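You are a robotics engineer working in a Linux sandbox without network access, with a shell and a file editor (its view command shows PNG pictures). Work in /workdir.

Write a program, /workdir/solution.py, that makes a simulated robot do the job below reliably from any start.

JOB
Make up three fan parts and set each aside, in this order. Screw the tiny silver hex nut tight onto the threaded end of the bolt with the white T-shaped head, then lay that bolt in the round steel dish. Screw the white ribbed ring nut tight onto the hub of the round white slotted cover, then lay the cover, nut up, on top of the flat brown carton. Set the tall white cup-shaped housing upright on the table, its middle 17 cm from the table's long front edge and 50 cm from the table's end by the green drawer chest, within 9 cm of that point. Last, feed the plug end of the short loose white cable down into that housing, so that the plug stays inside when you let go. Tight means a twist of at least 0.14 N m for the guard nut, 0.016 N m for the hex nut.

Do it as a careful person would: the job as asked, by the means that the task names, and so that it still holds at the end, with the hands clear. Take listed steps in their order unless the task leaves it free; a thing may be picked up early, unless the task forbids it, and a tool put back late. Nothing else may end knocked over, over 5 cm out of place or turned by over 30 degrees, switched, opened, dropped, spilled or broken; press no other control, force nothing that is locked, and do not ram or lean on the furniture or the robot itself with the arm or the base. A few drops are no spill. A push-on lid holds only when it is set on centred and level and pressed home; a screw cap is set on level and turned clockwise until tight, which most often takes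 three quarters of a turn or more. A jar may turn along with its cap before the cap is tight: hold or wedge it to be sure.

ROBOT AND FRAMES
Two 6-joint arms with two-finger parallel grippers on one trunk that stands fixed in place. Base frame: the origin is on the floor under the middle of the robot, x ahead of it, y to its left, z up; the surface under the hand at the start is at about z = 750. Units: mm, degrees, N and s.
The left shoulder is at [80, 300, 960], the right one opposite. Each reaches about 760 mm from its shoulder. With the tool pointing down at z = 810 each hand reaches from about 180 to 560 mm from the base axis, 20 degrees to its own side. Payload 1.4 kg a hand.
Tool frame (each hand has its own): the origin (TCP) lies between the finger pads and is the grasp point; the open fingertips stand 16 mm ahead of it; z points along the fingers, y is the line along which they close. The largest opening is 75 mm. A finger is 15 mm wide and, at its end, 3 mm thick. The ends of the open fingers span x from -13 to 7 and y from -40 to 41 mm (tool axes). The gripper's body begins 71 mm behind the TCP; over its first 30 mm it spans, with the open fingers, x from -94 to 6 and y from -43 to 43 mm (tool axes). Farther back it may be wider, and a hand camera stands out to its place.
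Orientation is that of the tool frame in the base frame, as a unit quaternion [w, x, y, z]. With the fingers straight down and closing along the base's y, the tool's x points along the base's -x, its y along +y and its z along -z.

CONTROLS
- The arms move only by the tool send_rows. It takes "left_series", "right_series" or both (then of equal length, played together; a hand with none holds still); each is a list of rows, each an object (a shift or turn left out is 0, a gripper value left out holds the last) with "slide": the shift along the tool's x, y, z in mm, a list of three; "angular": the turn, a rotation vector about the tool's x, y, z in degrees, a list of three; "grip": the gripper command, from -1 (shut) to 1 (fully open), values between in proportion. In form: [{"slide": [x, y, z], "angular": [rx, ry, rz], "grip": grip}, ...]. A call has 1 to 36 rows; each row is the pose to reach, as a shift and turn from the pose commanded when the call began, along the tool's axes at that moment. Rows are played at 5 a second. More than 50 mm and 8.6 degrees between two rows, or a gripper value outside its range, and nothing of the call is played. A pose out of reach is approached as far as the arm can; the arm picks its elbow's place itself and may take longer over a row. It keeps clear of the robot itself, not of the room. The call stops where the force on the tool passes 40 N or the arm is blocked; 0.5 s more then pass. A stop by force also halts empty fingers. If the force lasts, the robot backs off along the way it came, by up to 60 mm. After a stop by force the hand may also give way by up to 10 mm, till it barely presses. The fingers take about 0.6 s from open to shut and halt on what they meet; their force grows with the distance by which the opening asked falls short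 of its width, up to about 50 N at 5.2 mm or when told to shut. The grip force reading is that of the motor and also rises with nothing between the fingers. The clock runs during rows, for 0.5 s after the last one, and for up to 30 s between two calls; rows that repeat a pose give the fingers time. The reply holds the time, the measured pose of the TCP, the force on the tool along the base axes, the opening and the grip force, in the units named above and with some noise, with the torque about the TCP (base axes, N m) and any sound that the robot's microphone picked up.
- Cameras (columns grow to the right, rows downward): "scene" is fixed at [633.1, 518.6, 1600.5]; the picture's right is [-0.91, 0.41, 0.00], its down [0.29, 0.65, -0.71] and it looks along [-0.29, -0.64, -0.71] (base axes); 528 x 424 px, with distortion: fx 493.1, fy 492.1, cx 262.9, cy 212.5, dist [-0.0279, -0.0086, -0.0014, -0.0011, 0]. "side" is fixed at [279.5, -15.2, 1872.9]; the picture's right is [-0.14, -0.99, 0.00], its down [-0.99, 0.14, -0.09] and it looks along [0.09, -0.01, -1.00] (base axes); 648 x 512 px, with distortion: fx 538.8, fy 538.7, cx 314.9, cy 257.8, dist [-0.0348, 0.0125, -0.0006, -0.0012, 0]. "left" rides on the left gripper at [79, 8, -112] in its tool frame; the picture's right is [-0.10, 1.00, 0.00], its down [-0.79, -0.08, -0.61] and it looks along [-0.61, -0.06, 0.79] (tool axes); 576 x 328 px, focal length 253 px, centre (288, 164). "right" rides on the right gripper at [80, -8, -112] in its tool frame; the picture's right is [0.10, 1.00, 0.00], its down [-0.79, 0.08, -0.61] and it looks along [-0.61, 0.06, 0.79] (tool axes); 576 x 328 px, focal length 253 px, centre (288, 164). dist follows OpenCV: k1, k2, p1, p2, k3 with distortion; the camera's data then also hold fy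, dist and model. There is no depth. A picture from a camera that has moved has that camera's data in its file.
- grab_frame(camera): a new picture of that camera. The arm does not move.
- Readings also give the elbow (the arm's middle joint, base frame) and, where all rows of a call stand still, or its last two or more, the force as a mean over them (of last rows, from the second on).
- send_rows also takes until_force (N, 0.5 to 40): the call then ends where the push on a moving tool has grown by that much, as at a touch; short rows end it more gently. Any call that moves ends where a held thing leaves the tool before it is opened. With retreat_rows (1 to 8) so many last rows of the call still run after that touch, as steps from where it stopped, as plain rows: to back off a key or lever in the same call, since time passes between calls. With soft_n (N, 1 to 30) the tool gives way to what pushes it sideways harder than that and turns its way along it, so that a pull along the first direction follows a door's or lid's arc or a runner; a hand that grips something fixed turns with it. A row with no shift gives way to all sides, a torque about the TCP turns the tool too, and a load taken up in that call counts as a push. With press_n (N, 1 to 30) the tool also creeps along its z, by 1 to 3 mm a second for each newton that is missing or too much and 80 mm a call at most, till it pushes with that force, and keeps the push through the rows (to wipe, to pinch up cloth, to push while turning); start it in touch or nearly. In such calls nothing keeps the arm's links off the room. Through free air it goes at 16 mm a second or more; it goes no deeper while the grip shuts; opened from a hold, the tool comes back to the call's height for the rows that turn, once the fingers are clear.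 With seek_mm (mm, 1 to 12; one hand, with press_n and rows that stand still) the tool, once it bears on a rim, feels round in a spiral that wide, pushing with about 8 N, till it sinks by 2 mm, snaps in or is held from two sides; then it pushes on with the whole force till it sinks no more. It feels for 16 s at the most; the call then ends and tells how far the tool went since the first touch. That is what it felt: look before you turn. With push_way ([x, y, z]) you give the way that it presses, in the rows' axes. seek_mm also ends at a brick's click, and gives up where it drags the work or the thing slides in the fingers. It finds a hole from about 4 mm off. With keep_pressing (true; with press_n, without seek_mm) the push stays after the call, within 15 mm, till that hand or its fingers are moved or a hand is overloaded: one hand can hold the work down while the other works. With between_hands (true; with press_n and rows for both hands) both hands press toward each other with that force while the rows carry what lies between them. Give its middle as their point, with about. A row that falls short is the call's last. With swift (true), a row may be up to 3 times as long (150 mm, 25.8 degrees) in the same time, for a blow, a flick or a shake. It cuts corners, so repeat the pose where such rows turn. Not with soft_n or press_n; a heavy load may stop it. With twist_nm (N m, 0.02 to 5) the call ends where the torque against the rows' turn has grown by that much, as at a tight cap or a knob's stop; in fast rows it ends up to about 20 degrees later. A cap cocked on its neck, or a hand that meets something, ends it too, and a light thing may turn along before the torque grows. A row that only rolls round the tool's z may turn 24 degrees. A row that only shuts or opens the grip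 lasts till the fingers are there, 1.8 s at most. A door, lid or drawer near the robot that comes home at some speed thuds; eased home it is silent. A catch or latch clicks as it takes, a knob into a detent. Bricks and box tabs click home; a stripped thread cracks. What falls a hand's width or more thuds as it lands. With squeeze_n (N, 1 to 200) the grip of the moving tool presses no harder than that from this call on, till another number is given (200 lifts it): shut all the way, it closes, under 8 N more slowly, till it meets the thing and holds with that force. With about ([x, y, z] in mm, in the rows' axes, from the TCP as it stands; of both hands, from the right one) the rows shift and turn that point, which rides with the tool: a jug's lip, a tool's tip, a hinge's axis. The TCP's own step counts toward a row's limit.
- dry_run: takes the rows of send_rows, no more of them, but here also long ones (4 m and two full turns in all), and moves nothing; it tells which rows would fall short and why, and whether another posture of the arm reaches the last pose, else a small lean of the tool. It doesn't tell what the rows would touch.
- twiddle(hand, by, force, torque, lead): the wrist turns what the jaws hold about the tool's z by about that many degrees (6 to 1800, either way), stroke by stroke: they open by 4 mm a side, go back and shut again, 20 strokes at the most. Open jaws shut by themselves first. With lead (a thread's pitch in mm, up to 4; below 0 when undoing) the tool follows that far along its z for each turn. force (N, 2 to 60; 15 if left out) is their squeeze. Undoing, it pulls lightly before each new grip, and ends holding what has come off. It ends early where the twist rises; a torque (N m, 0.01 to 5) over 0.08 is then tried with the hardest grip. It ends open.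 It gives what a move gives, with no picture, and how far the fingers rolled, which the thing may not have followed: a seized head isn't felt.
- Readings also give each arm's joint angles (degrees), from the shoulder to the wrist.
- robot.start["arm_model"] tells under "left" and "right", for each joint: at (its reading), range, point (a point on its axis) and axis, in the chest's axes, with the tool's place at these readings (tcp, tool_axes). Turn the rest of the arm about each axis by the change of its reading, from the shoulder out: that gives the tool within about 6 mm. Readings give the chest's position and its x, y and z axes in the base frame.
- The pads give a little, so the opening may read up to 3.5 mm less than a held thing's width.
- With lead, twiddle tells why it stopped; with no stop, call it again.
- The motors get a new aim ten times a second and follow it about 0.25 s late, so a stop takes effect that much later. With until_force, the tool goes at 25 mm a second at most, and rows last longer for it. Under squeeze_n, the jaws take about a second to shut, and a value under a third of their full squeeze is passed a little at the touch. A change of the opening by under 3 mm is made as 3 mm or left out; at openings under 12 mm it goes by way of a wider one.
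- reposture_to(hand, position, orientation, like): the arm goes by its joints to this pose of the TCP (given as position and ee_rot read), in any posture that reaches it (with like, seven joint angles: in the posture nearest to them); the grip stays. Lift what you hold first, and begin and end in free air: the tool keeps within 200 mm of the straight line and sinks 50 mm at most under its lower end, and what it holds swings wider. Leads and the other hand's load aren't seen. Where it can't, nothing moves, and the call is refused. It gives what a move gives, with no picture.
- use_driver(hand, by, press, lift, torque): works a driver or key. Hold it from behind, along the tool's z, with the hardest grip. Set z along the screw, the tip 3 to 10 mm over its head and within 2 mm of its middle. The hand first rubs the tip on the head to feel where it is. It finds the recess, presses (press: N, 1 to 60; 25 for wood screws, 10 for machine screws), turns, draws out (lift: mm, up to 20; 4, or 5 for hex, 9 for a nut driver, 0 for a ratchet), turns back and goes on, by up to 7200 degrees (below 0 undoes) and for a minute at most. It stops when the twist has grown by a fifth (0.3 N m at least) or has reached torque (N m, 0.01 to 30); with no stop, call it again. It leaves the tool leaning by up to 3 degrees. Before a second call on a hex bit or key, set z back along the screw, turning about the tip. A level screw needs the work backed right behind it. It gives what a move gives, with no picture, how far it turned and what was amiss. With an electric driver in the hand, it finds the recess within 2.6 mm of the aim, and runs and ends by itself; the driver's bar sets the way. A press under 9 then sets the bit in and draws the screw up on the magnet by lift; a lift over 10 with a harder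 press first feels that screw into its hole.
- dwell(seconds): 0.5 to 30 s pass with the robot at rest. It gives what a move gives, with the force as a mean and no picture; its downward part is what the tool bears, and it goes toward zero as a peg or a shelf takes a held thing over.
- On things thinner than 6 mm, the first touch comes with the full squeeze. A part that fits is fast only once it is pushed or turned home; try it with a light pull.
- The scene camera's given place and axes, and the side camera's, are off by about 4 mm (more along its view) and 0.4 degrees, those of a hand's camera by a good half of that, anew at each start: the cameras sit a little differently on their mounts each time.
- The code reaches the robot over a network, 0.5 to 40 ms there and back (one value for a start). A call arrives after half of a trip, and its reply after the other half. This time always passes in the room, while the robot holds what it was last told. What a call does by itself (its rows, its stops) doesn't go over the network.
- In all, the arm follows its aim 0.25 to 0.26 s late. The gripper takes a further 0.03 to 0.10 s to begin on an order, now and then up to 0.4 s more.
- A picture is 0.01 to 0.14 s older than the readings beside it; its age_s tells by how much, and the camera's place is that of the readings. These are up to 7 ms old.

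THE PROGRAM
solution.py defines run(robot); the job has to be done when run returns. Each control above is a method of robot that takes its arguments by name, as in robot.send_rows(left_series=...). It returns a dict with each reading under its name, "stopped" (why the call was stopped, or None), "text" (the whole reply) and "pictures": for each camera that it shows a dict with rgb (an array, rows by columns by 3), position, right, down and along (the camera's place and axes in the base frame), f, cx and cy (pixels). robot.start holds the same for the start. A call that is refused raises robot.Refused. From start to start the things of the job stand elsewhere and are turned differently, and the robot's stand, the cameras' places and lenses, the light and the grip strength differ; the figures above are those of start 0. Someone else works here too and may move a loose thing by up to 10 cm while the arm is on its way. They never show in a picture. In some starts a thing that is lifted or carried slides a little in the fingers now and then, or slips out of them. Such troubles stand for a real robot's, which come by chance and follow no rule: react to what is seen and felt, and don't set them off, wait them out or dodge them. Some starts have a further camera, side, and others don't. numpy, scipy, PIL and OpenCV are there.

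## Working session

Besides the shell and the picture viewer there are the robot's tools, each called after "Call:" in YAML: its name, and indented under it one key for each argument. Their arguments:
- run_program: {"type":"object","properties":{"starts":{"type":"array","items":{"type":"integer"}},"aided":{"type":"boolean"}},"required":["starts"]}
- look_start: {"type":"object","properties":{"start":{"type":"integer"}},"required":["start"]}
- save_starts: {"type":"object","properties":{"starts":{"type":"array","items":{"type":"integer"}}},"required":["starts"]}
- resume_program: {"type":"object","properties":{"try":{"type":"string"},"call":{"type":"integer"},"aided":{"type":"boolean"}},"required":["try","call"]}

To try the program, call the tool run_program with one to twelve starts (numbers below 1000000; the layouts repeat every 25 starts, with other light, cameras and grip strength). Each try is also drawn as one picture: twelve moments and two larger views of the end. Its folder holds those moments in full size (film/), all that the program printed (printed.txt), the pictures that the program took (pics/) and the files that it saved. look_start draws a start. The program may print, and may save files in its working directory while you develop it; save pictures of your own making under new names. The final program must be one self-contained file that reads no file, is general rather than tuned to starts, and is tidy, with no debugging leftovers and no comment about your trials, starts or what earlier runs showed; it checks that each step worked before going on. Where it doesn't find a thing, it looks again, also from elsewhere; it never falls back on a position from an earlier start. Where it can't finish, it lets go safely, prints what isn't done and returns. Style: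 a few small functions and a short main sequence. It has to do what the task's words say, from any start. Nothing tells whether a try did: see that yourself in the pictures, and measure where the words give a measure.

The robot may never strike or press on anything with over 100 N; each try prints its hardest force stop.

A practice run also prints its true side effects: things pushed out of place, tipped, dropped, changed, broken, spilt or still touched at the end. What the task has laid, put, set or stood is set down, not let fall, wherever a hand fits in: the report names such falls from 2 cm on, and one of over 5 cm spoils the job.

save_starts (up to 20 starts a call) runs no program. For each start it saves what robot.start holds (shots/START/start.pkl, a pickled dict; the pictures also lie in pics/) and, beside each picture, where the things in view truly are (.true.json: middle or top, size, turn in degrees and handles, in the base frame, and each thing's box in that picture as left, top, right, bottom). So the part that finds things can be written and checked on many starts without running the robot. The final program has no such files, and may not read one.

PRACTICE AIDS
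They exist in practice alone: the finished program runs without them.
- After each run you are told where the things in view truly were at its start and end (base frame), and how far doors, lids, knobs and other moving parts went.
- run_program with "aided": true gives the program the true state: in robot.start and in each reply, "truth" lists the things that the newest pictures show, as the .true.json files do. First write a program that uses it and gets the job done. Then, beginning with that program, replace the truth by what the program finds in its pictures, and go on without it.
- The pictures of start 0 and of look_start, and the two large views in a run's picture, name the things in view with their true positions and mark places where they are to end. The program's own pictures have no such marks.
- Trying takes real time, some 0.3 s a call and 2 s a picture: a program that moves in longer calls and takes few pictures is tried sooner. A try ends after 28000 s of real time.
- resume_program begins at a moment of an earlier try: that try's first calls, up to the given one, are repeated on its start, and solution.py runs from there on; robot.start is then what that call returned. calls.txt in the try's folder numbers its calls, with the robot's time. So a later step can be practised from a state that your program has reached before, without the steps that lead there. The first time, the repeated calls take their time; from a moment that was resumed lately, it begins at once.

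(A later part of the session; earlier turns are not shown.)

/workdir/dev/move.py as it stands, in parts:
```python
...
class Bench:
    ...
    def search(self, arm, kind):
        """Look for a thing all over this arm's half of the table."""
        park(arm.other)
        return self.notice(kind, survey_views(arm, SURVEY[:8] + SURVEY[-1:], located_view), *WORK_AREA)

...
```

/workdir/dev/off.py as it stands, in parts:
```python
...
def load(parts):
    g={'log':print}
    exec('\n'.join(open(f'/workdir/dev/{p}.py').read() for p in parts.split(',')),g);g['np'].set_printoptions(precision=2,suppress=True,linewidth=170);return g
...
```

Call:
run_program:
  starts: [142,136,118,121,106,107,103,119]
  aided: true

```text
start 142: the program ran to its end; ended at 953 s after 467 calls; force stops 0; side effects: none; picture: runs/030_start142/film.png
truly, at the start (base frame, mm): wing bolt middle [310.0, 91.0, 755.0], turned 0.0 degrees; steel screw dish top [570.0, 50.0, 751.0], turned -90.0 degrees; front cover middle [289.0, -118.0, 765.0], turned 180.0 degrees; flat carton middle [350.0, 240.0, 775.0], turned 0.0 degrees; motor cowl middle [546.0, -172.0, 831.0], turned -150.0 degrees; table's front leaf top [310.0, 20.0, 750.0], turned -90.0 degrees; cable plug middle [380.0, -348.0, 753.0], turned -133.0 degrees; insulating tape middle [490.0, 360.0, 759.0], turned -90.0 degrees; white cable middle [322.0, -428.0, 752.0]; pliers middle [301.0, 412.0, 758.0], turned 0.0 degrees; crank wheel middle [309.0, -482.0, 785.0], turned to 0.0 degrees (shut 0.0, open 360.0); fan motor middle [313.0, -523.0, 789.0], turned -90.0 degrees; paint brush middle [560.0, 455.0, 757.0], turned 7.0 degrees; swing knob middle [617.0, -439.0, 758.0], turned -113.0 degrees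; black wire middle [608.0, -504.0, 753.0]; hex nut middle [310.0, -20.0, 753.0], turned -90.0 degrees
truly, at the end (base frame, mm): wing bolt middle [564.0, 51.0, 757.0], turned 64.0 degrees; steel screw dish top [570.0, 50.0, 751.0], turned -90.0 degrees; front cover middle [341.0, 243.0, 815.0], turned 120.0 degrees; flat carton middle [350.0, 240.0, 775.0], turned 0.0 degrees; motor cowl middle [361.0, -10.0, 831.0], turned -110.0 degrees; table's front leaf top [310.0, 20.0, 750.0], turned -90.0 degrees; cable plug middle [358.0, 20.0, 773.0], turned 19.0 degrees; crank wheel middle [309.0, -482.0, 785.0], turned to 0.0 degrees (shut 0.0, open 360.0); pliers middle [301.0, 412.0, 758.0], turned 0.0 degrees; fan motor middle [313.0, -523.0, 789.0], turned -90.0 degrees; white motor lead middle [280.0, -554.0, 762.0]; yellow motor lead middle [278.0, -553.0, 758.0]; red motor lead middle [288.0, -555.0, 758.0]; blue motor lead middle [280.0, -558.0, 754.0]; guard nut middle [343.0, 239.0, 828.0], turned -96.0 degrees; motor shaft middle [350.0, -634.0, 789.0], turned to -0.1 degrees (shut 0.0, open 360.0)
truly, parts that move: crank wheel turns from 0 (shut) to 360 (open) degrees: 0 at the start, 0 to 0 on the way, 0 at the end; motor shaft turns from 0 (shut) to 360 (open) degrees: -0.1 at the start, -0.1 to -0.1 on the way, -0.1 at the end
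The job is done.

start 136: the program ran to its end; ended at 955 s after 443 calls; force stops 0; side effects: none; picture: runs/030_start136/film.png
truly, at the start (base frame, mm): wing bolt middle [360.0, 91.0, 755.0], turned 0.0 degrees; steel screw dish top [678.0, -16.0, 751.0], turned 4.0 degrees; front cover middle [388.0, -142.0, 765.0], turned -70.0 degrees; flat carton middle [400.0, 240.0, 775.0], turned 0.0 degrees; motor cowl middle [596.0, -172.0, 831.0], turned -150.0 degrees; table's front leaf top [360.0, 20.0, 750.0], turned -90.0 degrees; cable plug middle [430.0, -287.0, 753.0], turned 72.0 degrees; pliers middle [351.0, 412.0, 758.0], turned 0.0 degrees; white cable middle [488.0, -212.0, 752.0]; insulating tape middle [540.0, 360.0, 759.0], turned -90.0 degrees; crank wheel middle [359.0, -482.0, 785.0], turned to 0.0 degrees (shut 0.0, open 360.0); fan motor middle [363.0, -523.0, 789.0], turned -90.0 degrees; white motor lead middle [330.0, -554.0, 762.0]; yellow motor lead middle [328.0, -553.0, 758.0]; paint brush middle [610.0, 455.0, 757.0], turned 7.0 degrees; hex nut middle [360.0, -20.0, 753.0], turned -90.0 degrees
truly, at the end (base frame, mm): wing bolt middle [673.0, -12.0, 758.0], turned 101.0 degrees; steel screw dish top [677.0, -17.0, 751.0], turned 3.0 degrees; front cover middle [395.0, 233.0, 814.0], turned -81.0 degrees; flat carton middle [400.0, 240.0, 775.0], turned 0.0 degrees; motor cowl middle [407.0, -9.0, 831.0], turned -124.0 degrees; table's front leaf top [360.0, 20.0, 750.0], turned -90.0 degrees; cable plug middle [399.0, 6.0, 774.0], turned 132.0 degrees; crank wheel middle [359.0, -482.0, 785.0], turned to 0.0 degrees (shut 0.0, open 360.0); pliers middle [351.0, 412.0, 758.0], turned 0.0 degrees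; white motor lead middle [330.0, -554.0, 762.0]; fan motor middle [363.0, -523.0, 789.0], turned -90.0 degrees; yellow motor lead middle [328.0, -553.0, 758.0]; blue motor lead middle [330.0, -559.0, 754.0]; guard nut middle [394.0, 238.0, 827.0], turned -70.0 degrees; motor shaft middle [400.0, -634.0, 789.0], turned to -0.1 degrees (shut 0.0, open 360.0); insulating tape middle [540.0, 360.0, 759.0], turned -90.0 degrees
truly, parts that move: crank wheel turns from 0 (shut) to 360 (open) degrees: 0 at the start, 0 to 0 on the way, 0 at the end; motor shaft turns from 0 (shut) to 360 (open) degrees: -0.1 at the start, -0.1 to -0.1 on the way, -0.1 at the end
The job is done.

start 118: the program ran to its end; ended at 906 s after 419 calls; force stops 0; side effects: none; picture: runs/030_start118/film.png
truly, at the start (base frame, mm): wing bolt middle [360.0, 91.0, 755.0], turned 0.0 degrees; steel screw dish top [636.0, -10.0, 751.0], turned 179.0 degrees; front cover middle [356.0, -192.0, 765.0], turned -98.0 degrees; flat carton middle [400.0, 240.0, 775.0], turned 0.0 degrees; motor cowl middle [596.0, -172.0, 831.0], turned -150.0 degrees; table's front leaf top [360.0, 20.0, 750.0], turned -90.0 degrees; cable plug middle [470.0, -288.0, 753.0], turned -94.0 degrees; white cable middle [474.0, -386.0, 752.0]; pliers middle [351.0, 412.0, 758.0], turned 0.0 degrees; insulating tape middle [540.0, 360.0, 759.0], turned -90.0 degrees; crank wheel middle [359.0, -482.0, 785.0], turned to 0.0 degrees (shut 0.0, open 360.0); fan motor middle [363.0, -523.0, 789.0], turned -90.0 degrees; paint brush middle [610.0, 455.0, 757.0], turned 7.0 degrees; hex nut middle [360.0, -20.0, 753.0], turned -90.0 degrees; swing knob middle [667.0, -439.0, 758.0],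 turned -113.0 degrees; guard nut middle [440.0, 0.0, 757.0], turned -90.0 degrees
truly, at the end (base frame, mm): wing bolt middle [634.0, -9.0, 758.0], turned 64.0 degrees; steel screw dish top [636.0, -10.0, 751.0], turned 179.0 degrees; front cover middle [393.0, 234.0, 814.0], turned -127.0 degrees; flat carton middle [400.0, 240.0, 775.0], turned 0.0 degrees; motor cowl middle [407.0, -9.0, 831.0], turned -126.0 degrees; table's front leaf top [360.0, 20.0, 750.0], turned -90.0 degrees; cable plug middle [413.0, 17.0, 773.0], turned 5.0 degrees; crank wheel middle [359.0, -482.0, 785.0], turned to 0.0 degrees (shut 0.0, open 360.0); pliers middle [351.0, 412.0, 758.0], turned 0.0 degrees; white motor lead middle [330.0, -554.0, 762.0]; yellow motor lead middle [328.0, -553.0, 758.0]; fan motor middle [363.0, -523.0, 789.0], turned -90.0 degrees; blue motor lead middle [330.0, -559.0, 754.0]; guard nut middle [396.0, 238.0, 827.0], turned -57.0 degrees; motor shaft middle [400.0, -634.0, 789.0], turned to -0.1 degrees (shut 0.0, open 360.0); insulating tape middle [540.0, 360.0, 759.0], turned -90.0 degrees
truly, parts that move: crank wheel turns from 0 (shut) to 360 (open) degrees: 0 at the start, 0 to 0 on the way, 0 at the end; motor shaft turns from 0 (shut) to 360 (open) degrees: -0.1 at the start, -0.1 to -0.1 on the way, -0.1 at the end
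The job is done.

start 121: the program ran to its end; ended at 799 s after 339 calls; force stops 0; side effects: none; picture: runs/030_start121/film.png
truly, at the start (base frame, mm): wing bolt middle [410.0, 41.0, 755.0], turned 0.0 degrees; steel screw dish top [670.0, 0.0, 751.0], turned -90.0 degrees; front cover middle [479.0, -155.0, 765.0], turned 179.0 degrees; flat carton middle [450.0, 190.0, 775.0], turned 0.0 degrees; motor cowl middle [646.0, -222.0, 831.0], turned -150.0 degrees; table's front leaf top [410.0, -30.0, 750.0], turned -90.0 degrees; cable plug middle [395.0, -384.0, 753.0], turned -94.0 degrees; pliers middle [401.0, 362.0, 758.0], turned 0.0 degrees; white cable middle [399.0, -482.0, 752.0]; insulating tape middle [590.0, 310.0, 759.0], turned -90.0 degrees; crank wheel middle [409.0, -532.0, 785.0], turned to 0.0 degrees (shut 0.0, open 360.0); hex nut middle [410.0, -70.0, 753.0], turned -90.0 degrees; guard nut middle [490.0, -50.0, 757.0], turned -90.0 degrees; fan motor middle [413.0, -573.0, 789.0], turned -90.0 degrees; paint brush middle [660.0, 405.0, 757.0], turned 7.0 degrees; white motor lead middle [380.0, -604.0, 762.0]
truly, at the end (base frame, mm): wing bolt middle [377.0, -40.0, 756.0], turned 131.0 degrees; steel screw dish top [670.0, 0.0, 751.0], turned -90.0 degrees; front cover middle [479.0, -155.0, 765.0], turned 179.0 degrees; flat carton middle [477.0, 150.0, 775.0], turned 1.0 degrees; motor cowl middle [646.0, -222.0, 831.0], turned -150.0 degrees; table's front leaf top [410.0, -30.0, 750.0], turned -90.0 degrees; cable plug middle [395.0, -384.0, 753.0], turned -94.0 degrees; crank wheel middle [409.0, -532.0, 785.0], turned to 0.0 degrees (shut 0.0, open 360.0); white cable middle [399.0, -482.0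, 752.0]; pliers middle [401.0, 362.0, 758.0], turned 0.0 degrees; white motor lead middle [380.0, -604.0, 762.0]; red motor lead middle [388.0, -605.0, 758.0]; fan motor middle [413.0, -573.0, 789.0], turned -90.0 degrees; insulating tape middle [590.0, 310.0, 759.0], turned -90.0 degrees
truly, parts that move: crank wheel turns from 0 (shut) to 360 (open) degrees: 0 at the start, 0 to 0 on the way, 0 at the end
lay_bolt_in_dish: the dish is out of reach
lay_bolt_in_dish: the dish is out of reach
lay_bolt_in_dish: the dish is out of reach
lay_bolt_in_dish: the dish is out of reach
Not done: lay the bolt in the dish; screw the ring nut onto the cover; lay the cover on the carton; stand the housing at its place; feed the plug into the housing

start 106: the program ran to its end; ended at 1035 s after 487 calls; force stops 0; side effects: none; picture: runs/030_start106/film.png
truly, at the start (base frame, mm): wing bolt middle [460.0, -9.0, 755.0], turned 0.0 degrees; steel screw dish top [705.0, -108.0, 751.0], turned -91.0 degrees; front cover middle [485.0, -273.0, 765.0], turned -7.0 degrees; flat carton middle [500.0, 140.0, 775.0], turned 0.0 degrees; motor cowl middle [696.0, -272.0, 831.0], turned -150.0 degrees; table's front leaf top [460.0, -80.0, 750.0], turned -90.0 degrees; cable plug middle [407.0, -502.0, 753.0], turned 147.0 degrees; pliers middle [451.0, 312.0, 758.0], turned 0.0 degrees; white cable middle [320.0, -459.0, 743.0]; hex nut middle [460.0, -120.0, 753.0], turned -90.0 degrees; guard nut middle [540.0, -100.0, 757.0], turned -90.0 degrees; insulating tape middle [640.0, 260.0, 759.0], turned -90.0 degrees; crank wheel middle [459.0, -582.0, 785.0], turned to 0.0 degrees (shut 0.0, open 360.0); paint brush middle [710.0, 355.0, 757.0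], turned 7.0 degrees; fan motor middle [463.0, -623.0, 789.0], turned -90.0 degrees; yellow motor lead middle [428.0, -653.0, 758.0]
truly, at the end (base frame, mm): wing bolt middle [703.0, -110.0, 757.0], turned 102.0 degrees; steel screw dish top [705.0, -108.0, 751.0], turned -92.0 degrees; front cover middle [457.0, 136.0, 813.0], turned 3.0 degrees; flat carton middle [500.0, 140.0, 775.0], turned 0.0 degrees; motor cowl middle [517.0, -124.0, 831.0], turned -128.0 degrees; table's front leaf top [460.0, -80.0, 750.0], turned -90.0 degrees; cable plug middle [525.0, -142.0, 772.0], turned -174.0 degrees; pliers middle [451.0, 312.0, 758.0], turned 0.0 degrees; crank wheel middle [459.0, -582.0, 785.0], turned to 0.0 degrees (shut 0.0, open 360.0); white motor lead middle [430.0, -654.0, 762.0]; yellow motor lead middle [428.0, -653.0, 758.0]; red motor lead middle [438.0, -656.0, 758.0]; blue motor lead middle [430.0, -659.0, 754.0]; fan motor middle [463.0, -623.0, 789.0], turned -90.0 degrees; white cable middle [480.0, -145.0, 853.0]; guard nut middle [452.0, 136.0, 826.0], turned -156.0 degrees
truly, parts that move: crank wheel turns from 0 (shut) to 360 (open) degrees: 0 at the start, 0 to 0 on the way, 0 at the end; motor shaft turns from 0 (shut) to 360 (open) degrees: -0.1 at the start, -0.1 to -0.1 on the way, -0.1 at the end
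The job is done.

start 107: the program ran to its end; ended at 1246 s after 605 calls; force stops 0; side effects: none; picture: runs/030_start107/film.png
truly, at the start (base frame, mm): wing bolt middle [310.0, -9.0, 755.0], turned 0.0 degrees; steel screw dish top [570.0, -50.0, 751.0], turned -90.0 degrees; front cover middle [327.0, -238.0, 765.0], turned -132.0 degrees; flat carton middle [350.0, 140.0, 775.0], turned 0.0 degrees; motor cowl middle [546.0, -272.0, 831.0], turned -150.0 degrees; table's front leaf top [310.0, -80.0, 750.0], turned -90.0 degrees; cable plug middle [216.0, -423.0, 753.0], turned -85.0 degrees; insulating tape middle [490.0, 260.0, 759.0], turned -90.0 degrees; pliers middle [301.0, 312.0, 758.0], turned 0.0 degrees; paint brush middle [560.0, 355.0, 757.0], turned 7.0 degrees; guard nut middle [390.0, -100.0, 757.0], turned -90.0 degrees; hex nut middle [310.0, -120.0, 753.0], turned -90.0 degrees; plate screw middle [562.0, -490.0, 752.0], turned -55.0 degrees; plate screw middle [559.0, -499.0, 752.0], turned 171.0 degrees; white cable middle [235.0, -519.0, 752.0]; crank wheel middle [309.0, -582.0, 785.0], turned to 0.0 degrees (shut 0.0, open 360.0)
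truly, at the end (base frame, mm): wing bolt middle [562.0, -46.0, 758.0], turned 56.0 degrees; steel screw dish top [570.0, -50.0, 751.0], turned -90.0 degrees; front cover middle [292.0, 135.0, 814.0], turned -21.0 degrees; flat carton middle [350.0, 140.0, 775.0], turned 0.0 degrees; motor cowl middle [362.0, -104.0, 831.0], turned -140.0 degrees; table's front leaf top [310.0, -80.0, 750.0], turned -90.0 degrees; cable plug middle [360.0, -69.0, 768.0], turned -112.0 degrees; pliers middle [301.0, 312.0, 758.0], turned 0.0 degrees; crank wheel middle [309.0, -582.0, 785.0], turned to 0.0 degrees (shut 0.0, open 360.0); fan motor middle [313.0, -623.0, 789.0], turned -90.0 degrees; white motor lead middle [280.0, -654.0, 762.0]; yellow motor lead middle [278.0, -653.0, 758.0]; red motor lead middle [288.0, -656.0, 758.0]; guard nut middle [287.0, 137.0, 826.0], turned -39.0 degrees; blue motor lead middle [280.0, -659.0, 754.0]; white cable middle [337.0, -128.0, 831.0]
truly, parts that move: crank wheel turns from 0 (shut) to 360 (open) degrees: 0 at the start, 0 to 0 on the way, 0 at the end; motor shaft turns from 0 (shut) to 360 (open) degrees: -0.1 at the start, -0.1 to -0.1 on the way, -0.1 at the end
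feed_cable: the cable lies beside the housing
feed_cable: the cable is not to be found
feed_cable: the cable is not to be found
feed_cable: the cable is not to be found
Not done: feed the plug into the housing

start 103: the program ran to its end; ended at 1128 s after 513 calls; force stops 0; side effects: none; picture: runs/030_start103/film.png
truly, at the start (base frame, mm): wing bolt middle [410.0, 141.0, 755.0], turned 0.0 degrees; steel screw dish top [670.0, 100.0, 751.0], turned -90.0 degrees; front cover middle [350.0, -72.0, 765.0], turned 107.0 degrees; flat carton middle [450.0, 290.0, 775.0], turned 0.0 degrees; motor cowl middle [646.0, -122.0, 831.0], turned -150.0 degrees; table's front leaf top [410.0, 70.0, 750.0], turned -90.0 degrees; cable plug middle [322.0, -183.0, 756.0], turned -132.0 degrees; crank wheel middle [409.0, -432.0, 785.0], turned to 0.0 degrees (shut 0.0, open 360.0); pliers middle [401.0, 462.0, 758.0], turned 0.0 degrees; fan motor middle [413.0, -473.0, 789.0], turned -90.0 degrees; white cable middle [261.0, -248.0, 720.0]; white motor lead middle [380.0, -504.0, 762.0]; yellow motor lead middle [378.0, -503.0, 758.0]; red motor lead middle [388.0, -506.0, 758.0]; blue motor lead middle [380.0, -509.0, 754.0]; insulating tape middle [590.0, 410.0, 759.0], turned -90.0 degrees
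truly, at the end (base frame, mm): wing bolt middle [668.0, 103.0, 758.0], turned 72.0 degrees; steel screw dish top [670.0, 100.0, 751.0], turned -90.0 degrees; front cover middle [437.0, 291.0, 814.0], turned 152.0 degrees; flat carton middle [450.0, 290.0, 775.0], turned 0.0 degrees; motor cowl middle [457.0, 36.0, 831.0], turned -122.0 degrees; table's front leaf top [410.0, 70.0, 750.0], turned -90.0 degrees; cable plug middle [457.0, 57.0, 774.0], turned -26.0 degrees; crank wheel middle [409.0, -432.0, 785.0], turned to 0.0 degrees (shut 0.0, open 360.0); white motor lead middle [380.0, -504.0, 762.0]; yellow motor lead middle [378.0, -503.0, 758.0]; pliers middle [401.0, 462.0, 758.0], turned 0.0 degrees; fan motor middle [413.0, -473.0, 789.0], turned -90.0 degrees; guard nut middle [442.0, 289.0, 827.0], turned -138.0 degrees; motor shaft middle [450.0, -584.0, 789.0], turned to -0.1 degrees (shut 0.0, open 360.0); insulating tape middle [590.0, 410.0, 759.0], turned -90.0 degrees
truly, parts that move: crank wheel turns from 0 (shut) to 360 (open) degrees: 0 at the start, 0 to 0 on the way, 0 at the end; motor shaft turns from 0 (shut) to 360 (open) degrees: -0.1 at the start, -0.1 to -0.1 on the way, -0.1 at the end
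lay_cover_on_carton: stopped in row 7 (left hand): the held thing left the tool; the commanded pose is now the measured one
feed_cable: the cable is no longer where it was
feed_cable: the cable is no longer where it was
feed_cable: the cable is no longer where it was
The job is done.

start 119: the program ran to its end; ended at 1178 s after 543 calls; force stops 0; side effects: none; picture: runs/030_start119/film.png
truly, at the start (base frame, mm): wing bolt middle [360.0, 91.0, 755.0], turned 0.0 degrees; steel screw dish top [620.0, 50.0, 751.0], turned -90.0 degrees; front cover middle [408.0, -130.0, 765.0], turned 92.0 degrees; flat carton middle [400.0, 240.0, 775.0], turned 0.0 degrees; motor cowl middle [596.0, -172.0, 831.0], turned -150.0 degrees; table's front leaf top [360.0, 20.0, 750.0], turned -90.0 degrees; cable plug middle [468.0, -284.0, 753.0], turned -118.0 degrees; white cable middle [432.0, -376.0, 752.0]; pliers middle [351.0, 412.0, 758.0], turned 0.0 degrees; insulating tape middle [540.0, 360.0, 759.0], turned -90.0 degrees; crank wheel middle [359.0, -482.0, 785.0], turned to 0.0 degrees (shut 0.0, open 360.0); fan motor middle [363.0, -523.0, 789.0], turned -90.0 degrees; blue motor lead middle [330.0, -559.0, 754.0]; paint brush middle [610.0, 455.0, 757.0], turned 7.0 degrees; swing knob middle [667.0, -439.0, 758.0], turned -113.0 degrees; guard nut middle [440.0, 0.0, 757.0], turned -90.0 degrees
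truly, at the end (base frame, mm): wing bolt middle [616.0, 51.0, 757.0], turned 66.0 degrees; steel screw dish top [620.0, 50.0, 751.0], turned -90.0 degrees; front cover middle [396.0, 241.0, 814.0], turned 47.0 degrees; flat carton middle [400.0, 240.0, 775.0], turned 0.0 degrees; motor cowl middle [409.0, -6.0, 831.0], turned -127.0 degrees; table's front leaf top [360.0, 20.0, 750.0], turned -90.0 degrees; cable plug middle [415.0, 19.0, 773.0], turned 2.0 degrees; crank wheel middle [359.0, -482.0, 785.0], turned to 0.0 degrees (shut 0.0, open 360.0); pliers middle [351.0, 412.0, 758.0], turned 0.0 degrees; white motor lead middle [330.0, -554.0, 762.0]; yellow motor lead middle [328.0, -553.0, 758.0]; blue motor lead middle [330.0, -559.0, 754.0]; fan motor middle [363.0, -523.0, 789.0], turned -90.0 degrees; guard nut middle [392.0, 237.0, 827.0], turned -132.0 degrees; insulating tape middle [540.0, 360.0, 759.0], turned -90.0 degrees
truly, parts that move: crank wheel turns from 0 (shut) to 360 (open) degrees: 0 at the start, 0 to 0 on the way, 0 at the end; motor shaft turns from 0 (shut) to 360 (open) degrees: -0.1 at the start, -0.1 to -0.1 on the way, -0.1 at the end
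fit_ring_nut: there is no room to turn the ring nut
fit_ring_nut: the ring nut did not catch
fit_ring_nut: the ring nut is not to be seen between the fingers
The job is done.
```

```bash
cd /workdir/runs; f(){ grep -v "located" | cut -c1-190; }; echo 121; sed -n '1,9p;/done (/,$p' 030_start121/out.txt | f | head -24; echo 107; sed -n '/plug tip/,$p' 030_start107/out.txt | f | head -14; echo 103; sed -n '/holding cover/,$p' 030_start103/out.txt | f | head -60
```

```text
121
[74 125s] edges 283.0 441.0
[74 125s] carton [437.13 184.65 800.  ] 0.0 0.91
[74 125s] housing [ 646.34 -223.95  898.  ] 205.5 0.67
[74 125s] cover [ 478.78 -157.69  762.  ] 0 0.88
[74 125s] dish [668.19  -5.39 768.  ] 0 0.89
[74 125s] ring nut [487.21 -53.89 763.5 ] 0.0 0.81
[74 125s] bolt [408.05  52.67 761.  ] 265.5 0.95
[74 125s] hex nut [408.14 -72.88 754.7 ] 0.0 0.99
[74 125s] line 42 [ 394.77 -369.    753.  ] [ 373.79 -558.57  753.  ] 11.2 [5.3  5.99]
[239 573s] done ([365.0, -132.0, 885.0], -92.0, 17) ([362.0, -127.0, 869.0], 35.0, 17)
[243 585s] set down bolt [-1.39  3.12 -1.57  0.84  0.64  0.37] [ 0.8 -1.9  2.9]
[249 600s] bolt [341.38 -58.81 761.  ] 308.5 0.93
[253 610s] landed [-1.33  0.4  -0.21]
[254 612s] holding bolt 31.9
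[255 614s] TROUBLE lay_bolt_in_dish the dish is out of reach
[260 625s] set down bolt [-2.19  1.35  0.11 -0.11  0.41  0.17] [-0.4 -1.   3.7]
[265 634s] dish [666.14  -6.12 768.  ] 0 0.03
[267 640s] dish [667.92  -4.72 768.  ] 0 0.84
[269 643s] dish [668.02  -3.4  768.  ] 0 0.76
[271 647s] dish [668.63  -5.01 768.  ] 0 0.8
[274 658s] bolt [346.91 -63.61 761.  ] 38.5 0.89
[278 667s] landed [-1.03 -0.35 -0.39]
[279 669s] holding bolt 31.9
[280 671s] TROUBLE lay_bolt_in_dish the dish is out of reach
107
[421 853s] plug tip 1107 [ 281.99 -274.72  945.55] [-3.96  4.76  0.  ] [ 272.19 -328.08 1100.55] ([296.0, -277.0, 957.0], -96.0, 90)
[424 857s] over 28 [ 350.49 -102.41 1102.  ] ([369.0, -108.0, 958.0], -57.0, 90) ([361.0, -103.0, 831.0], -138.0, 0)
[424 857s] housing [ 350.74 -102.02  898.  ] 215.5 0.36
[426 868s] low [ 358.41 -112.91  890.62] 2.4 ([347.0, -85.0, 774.0], -148.0, 121)
[431 877s] housing [ 351.7  -102.73  898.  ] 214.5 0.58
[450 918s] line 11 [225.03 244.28 753.  ] [192.57 265.57 753.  ] 5.5 [4.52 5.44]
[450 918s] TROUBLE feed_cable the cable lies beside the housing
[459 932s] housing [ 351.84 -102.63  898.  ] 213.0 0.52
[505 1033s] TROUBLE feed_cable the cable is not to be found
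[514 1047s] housing [ 351.7  -102.74  898.  ] 214.5 0.54
[552 1134s] TROUBLE feed_cable the cable is not to be found
[561 1148s] housing [ 351.66 -102.93  898.  ] 21.5 0.53
[599 1235s] TROUBLE feed_cable the cable is not to be found
103
[361 810s] holding cover 44.9
[362 812s] TROUBLE lay_cover_on_carton stopped in row 7 (left hand): the held thing left the tool; the commanded pose is now the measured one
[373 829s] carton [428.43 279.37 800.  ] 0.0 0.92
[375 836s] cover [335.19 -86.04 762.  ] 0 0.78
[379 845s] landed [-0.31  1.41 -3.13]
[380 846s] holding cover 45.2
[384 857s] set down cover [-2.81 -0.56  0.72 -0.18  0.73  0.25] [-0.5  0.1  3.6]
[389 864s] cover [428.49 278.   812.  ] 0 0.85
[392 871s] housing [ 627.25 -128.23  898.  ] 57.0 0.49
[394 874s] housing [ 627.83 -128.52  898.  ] 0.0 0.56
[399 888s] landed [ 0.77  0.28 -1.75]
[400 890s] holding housing 3.5
[404 899s] set down housing [-1.46  1.02 -0.05 -0.02  0.44  0.31] [ 0.6 -0.2  3.6]
[409 906s] housing [440.79  32.78 898.  ] 243.0 0.56
[411 909s] housing [441.1   32.78 898.  ] 234.5 0.53
[414 913s] line 13 [ 314.73 -175.2   753.  ] [ 274.4  -219.02  753.  ] 8.3 [5.98 6.  ]
[416 916s] cable there [-4 -3 -2 -1  0  1  2]
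[419 924s] landed [-0.97 -0.48 -0.42]
[420 926s] holding cable 4.9
[424 935s] set down cable [-1.46 -2.31  0.12 -0.5   0.65  0.15] [-0.7 -0.4  5.2]
[430 944s] line 41 [ 406.43 -162.14  753.  ] [ 427.72 -354.93  753.  ] 10.7 [6.55 6.77]
[432 949s] cable there []
[432 949s] TROUBLE feed_cable the cable is no longer where it was
[440 969s] housing [441.79  33.44 898.  ] 1.5 0.48
[443 973s] line 41 [ 405.79 -161.56  753.  ] [ 427.45 -354.75  753.  ] 10.1 [6.29 6.58]
[445 978s] cable there []
[445 978s] TROUBLE feed_cable the cable is no longer where it was
[453 998s] housing [440.46  31.94 898.  ] 247.0 0.49
[456 1002s] line 41 [ 405.7  -162.12  753.  ] [ 427.49 -354.99  753.  ] 9.9 [6.38 6.97]
[458 1008s] cable there []
[458 1008s] TROUBLE feed_cable the cable is no longer where it was
[466 1027s] housing [441.4  33.1 898. ] 4.5 0.49
[469 1032s] line 41 [ 405.84 -163.22  753.  ] [ 427.63 -355.66  753.  ] 10.4 [6.26 6.77]
[471 1037s] cable there [-11 -10  -9  -8  -7  -6]
[474 1045s] landed [-0.75 -0.15 -2.03]
[475 1046s] holding cable 1.4
[485 1060s] plug tip 1077 [ 360.99 -146.15  943.42] [ 3.77  7.26 -0.  ] [ 376.48 -194.94 1098.42] ([384.0, -147.0, 967.0], -84.0, 92)
[488 1064s] over 40 [ 441.4   33.1 1102. ] ([461.0, 34.0, 973.0], -64.0, 92) ([456.0, 36.0, 831.0], -120.0, 0)
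[488 1064s] housing [439.36  32.97 898.  ] 241.5 0.38
[490 1074s] low [449.76  23.14 890.67] 1.4 ([451.0, 65.0, 775.0], 35.0, 67)
[494 1083s] housing [441.81  32.39 898.  ] 243.0 0.45
[513 1128s] end ([457.0, 57.0, 774.0], -26.0, 66) ([457.0, 36.0, 831.0], -122.0, 0)
```

```bash
cd /workdir/runs; f(){ grep -v "located" | cut -c1-210; }; echo 119; sed -n '1,9p;/contrast/,/regrip/p' 030_start119/out.txt | f | head -70
```

```text
119
[74 126s] edges 259.0 495.0
[74 126s] carton [409.91 237.99 800.  ] -1.5 0.91
[74 126s] housing [ 616.15 -167.86  898.  ] 211.5 0.65
[74 126s] cover [ 423.61 -132.07  762.  ] 0 0.9
[74 126s] dish [638.    50.87 768.  ] 0 0.9
[74 126s] ring nut [457.5    1.03 763.5 ] 0.0 0.86
[74 126s] bolt [378.06 107.21 761.  ] 265.5 0.95
[74 126s] hex nut [378.61 -18.43 754.7 ] 1.0 0.97
[74 126s] line 41 [ 489.76 -269.38  753.  ] [ 400.64 -433.57  753.  ] 11.5 [5.3  5.72]
[242 567s] contrast 1.3914070415496829
[245 576s] housing [ 617.3  -166.88  898.  ] 218.5 0.65
[247 580s] cover [ 424.61 -133.23  762.  ] 0 0.88
[249 584s] ring nut [457.89   0.17 763.5 ] 0.0 0.8
[253 594s] landed [-0.84 -1.67 -1.8 ]
[254 595s] holding ring nut 45.6
[255 595s] ring nut [459.9   -2.52 763.5 ] 41.5 0.63
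[258 600s] cover [ 447.61 -125.25  762.  ] 0 0.68
[258 600s] TROUBLE fit_ring_nut there is no room to turn the ring nut
[263 610s] set down ring nut [-1.37 -2.29 -0.09 -0.66  0.66  0.2 ] [-0.6 -0.2  2. ]
[269 624s] housing [ 617.12 -166.94  898.  ] 217.0 0.63
[271 628s] cover [ 425.12 -132.63  762.  ] 0 0.86
[273 632s] ring nut [453.48   7.75 763.5 ] 5.5 0.8
[277 642s] landed [-1.07 -2.07 -2.6 ]
[278 643s] holding ring nut 45.4
[279 643s] ring nut [452.71   8.66 763.5 ] 4.0 0.56
[282 651s] cover [ 427.57 -134.75  762.  ] 0 0.82
[283 655s] above [ 0.11  0.73 -8.2 ] [-2.2 -1.9  0.4] 0.02 ([407.0, -135.0, 795.0], 59.0, 1) ([408.0, -130.0, 765.0], 92.0, 0)
[284 659s] on [-3.99  0.83 -1.23] [-1.5 -2.2  3.3] 0.02 ([410.0, -133.0, 788.0], 59.0, 2) ([408.0, -130.0, 765.0], 92.0, 0)
[286 666s] turned [-10.12  -3.47  -1.17] [ 6.7 -0.2  7.9] 0.1 ([419.0, -140.0, 788.0], -121.0, 1) ([408.0, -130.0, 765.0], 92.0, 0)
[290 669s] lifted [  3.76   1.09 -14.56] [ 0.9  0.5 -3.1] 0.02 ([405.0, -141.0, 802.0], -121.0, 2) ([408.0, -130.0, 765.0], 92.0, 0)
[290 669s] cover [ 423.45 -126.57  762.  ] 0 0.7
[290 669s] cover [ 439.58 -118.81  762.  ] 0 0.74
[291 671s] TROUBLE fit_ring_nut the ring nut did not catch
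[296 680s] set down ring nut [-1.82 -1.99 -0.68 -0.32  0.53  0.27] [-1.5 -1.   2.6]
[302 694s] housing [ 617.41 -166.55  898.  ] 218.5 0.65
[304 698s] cover [ 425.27 -132.82  762.  ] 0 0.87
[307 707s] ring nut [456.04   4.12 763.5 ] 1.5 0.8
[311 716s] landed [-0.32  1.19 -2.22]
[312 718s] holding ring nut 45.6
[313 718s] ring nut [456.89   3.42 763.5 ] 1.5 0.12
[313 718s] TROUBLE fit_ring_nut the ring nut is not to be seen between the fingers
[318 728s] set down ring nut [-2.6   1.38 -0.6   0.59  0.62 -0.14] [0.2 0.4 2.5]
[324 742s] housing [ 617.05 -167.03  898.  ] 218.5 0.64
[326 745s] cover [ 424.99 -132.84  762.  ] 0 0.87
[329 755s] ring nut [456.2    0.74 763.5 ] 40.0 0.77
[333 764s] landed [-0.36  1.31 -3.41]
[334 766s] holding ring nut 44.5
[335 766s] ring nut [455.58  -0.65 763.5 ] 38.5 0.56
[339 774s] set down ring nut [-1.82  1.56  0.03  0.65  0.53 -0.12] [ 0.5 -0.2  3.3]
[345 788s] ring nut [358.4  -42.01 763.5 ] 27.0 0.79
[349 798s] landed [-0.41 -2.23 -0.13]
[350 799s] holding ring nut 45.6
[351 799s] ring nut [356.49 -41.69 763.5 ] 8.5 0.73
[354 805s] cover [ 427.75 -136.61  762.  ] 0 0.8
[357 816s] above [ 0.1   0.81 -7.56] [0.1 0.1 0.1] 0.01 ([406.0, -133.0, 795.0], -55.0, 1) ([408.0, -130.0, 765.0], 92.0, 0)
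[358 820s] on [-4.5   1.07 -0.91] [-1.6 -0.2  3.2] 0.0 ([410.0, -131.0, 788.0], -55.0, 1) ([408.0, -130.0, 765.0], 92.0, 0)
[360 826s] turned [-5.03  4.23  3.57] [4.9 1.4 6.4] 0.09 ([411.0, -138.0, 784.0], 126.0, 1) ([412.0, -133.0, 766.0], 88.0, 1)
[364 830s] lifted [  4.55   3.79 -12.69] [ 0.2 -0.3 -3.2] 0.02 ([403.0, -143.0, 800.0], 125.0, 1) ([403.0, -138.0, 782.0], 88.0, 1)
[364 830s] cover [ 429.41 -134.43  762.  ] 0 0.59
[364 830s] cover [ 429.57 -134.6   762.  ] 0 0.59
[369 841s] cover [ 426.37 -136.88  762.  ] 0 0.72
[371 846s] regrip 0 45.6 0.06 [-0.19  1.05 -3.52] ([407.0, -142.0, 783.0], 125.0, 0) ([407.0, -137.0, 765.0], 88.0, 0)
```

```bash
cd /workdir/dev; python3 pics.py 030_start119:255,258,279,282,313,354 030_start103:430,432,471 zoom=1 cols=3 g=0.8; python3 - <<'EOF'
import re,glob,numpy as np
for f in sorted(glob.glob('/workdir/runs/0[23][0-9]*/out.txt')):
    if f[14:17]<'027':continue
    L=open(f).read().splitlines();cov=[]
    for i,l in enumerate(L):
        m=re.search(r'\] cover \[([^\]]*)\] 0 ([\d.]+)',l)
        if m:cov.append((np.array(m[1].split(),float)[:2],m[2]))
        if '] above ' in l:
            out=[]
            for k in L[i:i+4]:
                t=re.findall(r'\(\[([^\]]*)\]',k);a=np.array(re.search(r'[a-z] \[([^\]]*)\]',k)[1].split(),float)
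                n,c=[np.array(x.split(','),float) for x in t]
                out.append(f'{(n-c)[:2]} z{n[2]:.0f} ({a[0]:.0f},{a[1]:.0f})')
            j=max(n for n in range(len(cov)) if float(cov[n][1])>.845)
            print(f[14:26],'hover-look',(cov[-1][0]-cov[j][0]).round(1),cov[-1][1],' | '.join(out[:3]))
EOF
```

```text
028_start108 hover-look [ 2.9 -5.6] 0.77 [-3.  0.] z794 (2,0) | [3. 3.] z788 (-5,0) | [0. 4.] z784 (-4,2)
028_start111 hover-look [ 4.9 -7.7] 0.8 [5. 0.] z796 (-1,0) | [13. -5.] z788 (-5,-2) | [-17.  -2.] z788 (-8,12)
028_start111 hover-look [ 2.  -4.3] 0.77 [2. 5.] z801 (-2,1) | [3. 7.] z800 (-5,-0) | [12.  7.] z800 (-16,5)
028_start111 hover-look [ 2.3 -4.5] 0.76 [4. 6.] z799 (-2,-1) | [10.  6.] z797 (-8,-3) | [-11.   1.] z792 (-1,8)
028_start111 hover-look [ 2.8 -3.4] 0.75 [6. 2.] z800 (-2,0) | [7. 2.] z801 (-2,-0) | [-6.  0.] z799 (-10,13)
028_start113 hover-look [ 2.6 -2.7] 0.8 [5. 1.] z794 (0,-0) | [11.  3.] z788 (-6,1) | [ 5. -2.] z783 (-5,5)
028_start116 hover-look [ 3.3 -6.4] 0.78 [-2. -7.] z795 (-0,1) | [ 1. -5.] z788 (-4,1) | [-3. -4.] z784 (-5,8)
029_start101 hover-look [ 4.1 -4.2] 0.77 [ 5. -1.] z793 (1,-0) | [9. 2.] z788 (-4,-0) | [ 5. -1.] z784 (-4,5)
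029_start117 hover-look [ 5.5 -5.2] 0.8 [ 6. -6.] z795 (2,-1) | [ 9. -3.] z788 (-3,-1) | [ 5. -1.] z783 (-4,7)
029_start120 hover-look [ 3.4 -5.1] 0.77 [-1. -4.] z795 (-1,2) | [ 2. -2.] z788 (-5,2) | [-1. -5.] z784 (-5,5)
029_start122 hover-look [ 3.9 -4. ] 0.82 [-2. -7.] z795 (2,-0) | [ 2. -5.] z788 (-2,-0) | [ 0. -5.] z783 (-2,8)
029_start124 hover-look [ 3.5 -4.5] 0.69 [-3. -6.] z794 (1,1) | [ 1. -4.] z788 (-3,1) | [-5. -2.] z783 (-3,5)
030_start103 hover-look [ 7.3 -4.8] 0.77 [ 2. -4.] z796 (0,-0) | [ 4. -1.] z788 (-3,-0) | [ 1. -4.] z784 (-3,6)
030_start106 hover-look [-0.7 -4. ] 0.71 [-6. -1.] z795 (0,-0) | [-2.  0.] z788 (-4,-0) | [-5.  1.] z784 (-2,8)
030_start107 hover-look [ 2.7 -3.3] 0.76 [2. 5.] z796 (1,0) | [5. 6.] z788 (-3,0) | [3. 3.] z784 (-1,10)
030_start118 hover-look [ 3.3 -1.2] 0.78 [ 2. 10.] z796 (-0,0) | [ 5. 12.] z788 (-4,0) | [1. 5.] z783 (-2,5)
030_start119 hover-look [ 2.4 -2.1] 0.82 [-1. -5.] z795 (0,1) | [ 2. -3.] z788 (-4,1) | [ 11. -10.] z788 (-10,-3)
030_start119 hover-look [ 2.8 -3.8] 0.8 [-2. -3.] z795 (0,1) | [ 2. -1.] z788 (-4,1) | [-1. -5.] z784 (-5,4)
030_start136 hover-look [0.4 1.3] 0.77 [-6. 12.] z794 (1,0) | [-3. 14.] z788 (-3,0) | [-2.  5.] z783 (-4,3)
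030_start142 hover-look [ 4.1 -4.1] 0.73 [2. 1.] z796 (1,-0) | [5. 3.] z788 (-2,1) | [ 5. -1.] z783 (-8,5)
```

View /workdir/v/a.png

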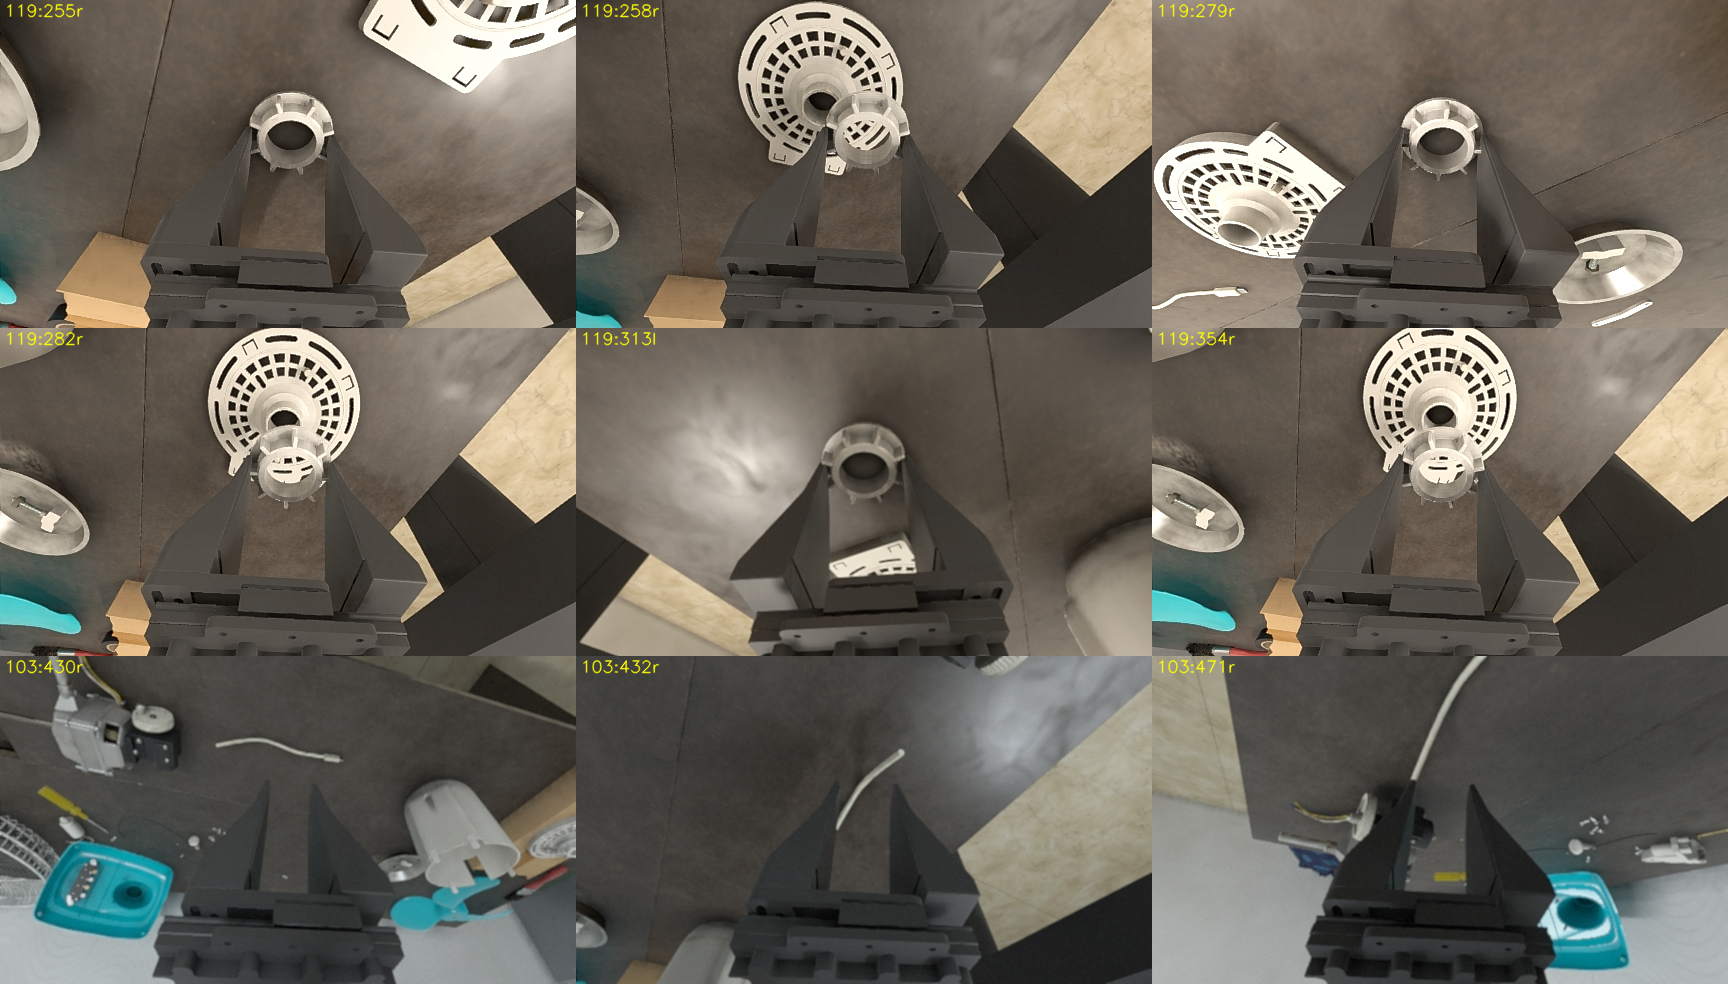

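```bash
cd /workdir/dev; grep -n -E "^\[(258|282) " ../runs/030_start119/out.txt | cut -c1-120;  grep -n -E "^\[(432|471) " ../runs/030_start103/out.txt | cut -c1-120; python3 - <<'EOF'
import re,glob,numpy as np,pickle
np.set_printoptions(precision=1,suppress=True)
for run,c in(('030_start119',258),('030_start103',432)):
    st,calls=pickle.load(open(f'/workdir/runs/{run}/rec.pkl','rb'))
    for i in range(c-3,c+1):
        n,k,d=calls[i]
        print(i+1,n,[len(v) for v in k.values() if isinstance(v,list)],d.get('time'),d.get('right_joint angles'),[(p['age_s'],p['position']) for p in d.get('pictures',{}).values()], d['text'][:100].replace('\n','|') if n=='send_rows' else '')
R=lambda y:np.array([[np.cos(np.radians(y)),-np.sin(np.radians(y))],[np.sin(np.radians(y)),np.cos(np.radians(y))]])
def parse(k):
    t=re.findall(r'\(\[([^\]]*)\], ([-\d.]+)',k);n,c=[np.array(x[0].split(','),float) for x in t];return n,c,float(t[1][1])
O=[]
F=[f for f in sorted(glob.glob('/workdir/runs/0[23][0-9]*/out.txt')) if f[14:17]>='028']
for f in F:
    for l in open(f):
        if re.search(r'regrip \d+ 4\d',l):n,c,y=parse(l);O.append(R(-y)@(n-c)[:2])
o=np.mean(O,0);print('hub offset',o,np.std(O,0))
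for f in F:
    L=open(f).read().splitlines()
    for i,l in enumerate(L):
        if '] above ' in l:
            out=[]
            for k in L[i:i+3]:
                n,c,y=parse(k);e=(n-c)[:2]-R(y)@o;w=np.degrees(np.arctan2(n[1]+300,n[0]-60));a=np.array(re.search(r'[a-z] \[([^\]]*)\]',k)[1].split(),float)
                out.append(f'{R(-w)@e} z{n[2]:.0f} ({-a[0]:.1f},{a[1]:.1f})')
            print(f[14:26],' | '.join(out))
EOF
```

```text
84:[258 600s] not located
85:[258 600s] cover [ 447.61 -125.25  762.  ] 0 0.68
86:[258 600s] TROUBLE fit_ring_nut there is no room to turn the ring nut
97:[282 651s] located 98 [-0.29 -0.22  1.51 -0.13  0.02  0.22]
98:[282 651s] cover [ 427.57 -134.75  762.  ] 0 0.82
164:[432 949s] located 120 [-2.97  4.79  1.68 -0.05 -0.12  0.04]
165:[432 949s] cable there []
166:[432 949s] TROUBLE feed_cable the cable is no longer where it was
185:[471 1037s] located 101 [-0.97  0.4   2.03  0.14 -0.09  0.17]
186:[471 1037s] cable there [-11 -10  -9  -8  -7  -6]
256 send_rows [8] 597.7 [41.4, 69.7, 0.0, 32.8, 83.9, 88.0, -73.8] [] time: 597.7|left_position: [217.4, 408.8, 967.5]|left_ee_rot: [-0.046, -0.254, 0.966, -0.026]|left_f
257 send_rows [8] 599.9 [31.2, 37.4, 0.0, 87.9, 61.3, 87.9, -76.2] [] time: 599.9|left_position: [217.3, 408.8, 967.5]|left_ee_rot: [-0.046, -0.254, 0.966, -0.026]|left_f
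258 grab_frame [] None None [(0.036, array([ 443.6, -207.5,  947.7]))] 
259 send_rows [5] 601.9 [31.1, 37.4, 0.0, 87.3, 61.4, 87.9, -76.2] [] time: 601.9|left_position: [216.5, 408.0, 967.8]|left_ee_rot: [-0.048, -0.253, 0.966, -0.026]|left_f
430 grab_frame [] None None [(0.027, array([ 209.9, -290.3, 1093.9]))] 
431 send_rows [18] 949.1 [2.3, 22.5, 0.0, 112.3, 40.4, 89.2, -113.6] [] time: 949.1|left_position: [233.6, 432.2, 968.3]|left_ee_rot: [-0.013, -0.243, 0.969, 0.039]|left_ft
432 grab_frame [] None None [(0.051, array([ 467.4, -392.9,  949.4]))] 
433 send_rows [5] 951.6 [2.3, 22.6, 0.0, 112.3, 40.4, 89.2, -113.6] [] time: 951.6|left_position: [233.6, 432.2, 968.3]|left_ee_rot: [-0.013, -0.243, 0.969, 0.039]|left_ft
hub offset [-4.9 -0. ] [0.4 0.4]
028_start108 [-3.8 -3.5] z794 (-2.1,0.1) | [ 2.9 -3.4] z788 (4.6,0.1) | [ 0. -1.] z784 (4.0,2.2)
028_start111 [ 4.  -7.1] z796 (1.2,0.3) | [  9.2 -14.9] z788 (4.6,-2.3) | [-18.7   1.8] z788 (7.9,12.3)
028_start111 [ 1.4 -0.6] z801 (2.2,0.7) | [3.2 0.7] z800 (5.0,-0.3) | [11.2 -3.1] z800 (15.9,5.0)
028_start111 [ 3.1 -0.2] z799 (1.8,-0.9) | [ 8.5 -2.8] z797 (8.0,-3.4) | [-14.1   4.1] z792 (0.8,7.9)
028_start111 [ 1.6 -2.2] z800 (1.8,0.1) | [ 2.5 -2.6] z801 (2.3,-0.1) | [-10.    4.3] z799 (9.7,12.8)
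028_start113 [1.4 2.6] z794 (-0.5,-0.3) | [7.8 2.3] z788 (5.7,0.9) | [ 0.5 -0.1] z783 (5.4,4.8)
028_start116 [-0.9 -2.7] z795 (0.4,0.6) | [ 2.7 -2.4] z788 (3.5,0.6) | [-0.2  0.4] z784 (4.6,8.1)
029_start101 [-0.5 -0.9] z793 (-0.8,-0.4) | [ 4.5 -0.4] z788 (3.6,-0.3) | [-0.2 -0.5] z784 (4.2,4.8)
029_start117 [-2.8 -5.5] z795 (-1.9,-1.0) | [ 1.4 -4.9] z788 (2.8,-1.0) | [-0.2 -0.4] z783 (4.2,7.1)
029_start120 [0.1 1. ] z795 (1.4,2.4) | [3.7 1.3] z788 (5.2,1.5) | [ 0.1 -0.3] z784 (5.3,4.6)
029_start122 [-2.8 -1.3] z795 (-2.3,-0.2) | [ 1.6 -0.6] z788 (2.3,-0.1) | [-0.1 -0. ] z783 (2.1,8.4)
029_start124 [-0.8 -4.4] z794 (-0.7,1.0) | [ 3.7 -4.8] z788 (3.5,1.1) | [-0.5 -0.1] z783 (3.1,5.1)
030_start103 [0.9 0.2] z796 (-0.4,-0.1) | [4.3 1.4] z788 (3.2,-0.1) | [0.5 0.7] z784 (3.2,6.0)
030_start106 [-1.2 -1.5] z795 (-0.5,-0.2) | [ 2.9 -0.8] z788 (3.6,-0.0) | [-0.1  0.2] z784 (2.1,7.7)
030_start107 [-0.9  1.6] z796 (-0.6,0.5) | [2.2 1.8] z788 (2.8,0.0) | [-0.5 -0.5] z784 (0.9,9.6)
030_start118 [3.1 4.3] z796 (0.5,0.1) | [6.7 5. ] z788 (4.5,0.1) | [0.2 0.1] z783 (2.3,5.0)
030_start119 [-1.1  0.5] z795 (-0.1,0.7) | [2.5 1. ] z788 (4.0,0.8) | [ 7.8 -9. ] z788 (10.1,-3.5)
030_start119 [-1.1  2.7] z795 (-0.1,0.8) | [3.3 2.8] z788 (4.5,1.1) | [-0.8  0.3] z784 (5.0,4.2)
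030_start136 [-0.4  8.5] z794 (-0.5,0.2) | [3.2 8.9] z788 (2.9,0.5) | [-0.2  0.5] z783 (3.9,3.3)
030_start142 [-1.7  2.6] z796 (-1.0,-0.2) | [1.9 2.3] z788 (2.3,0.7) | [-0.  -0.3] z783 (8.2,4.6)
```

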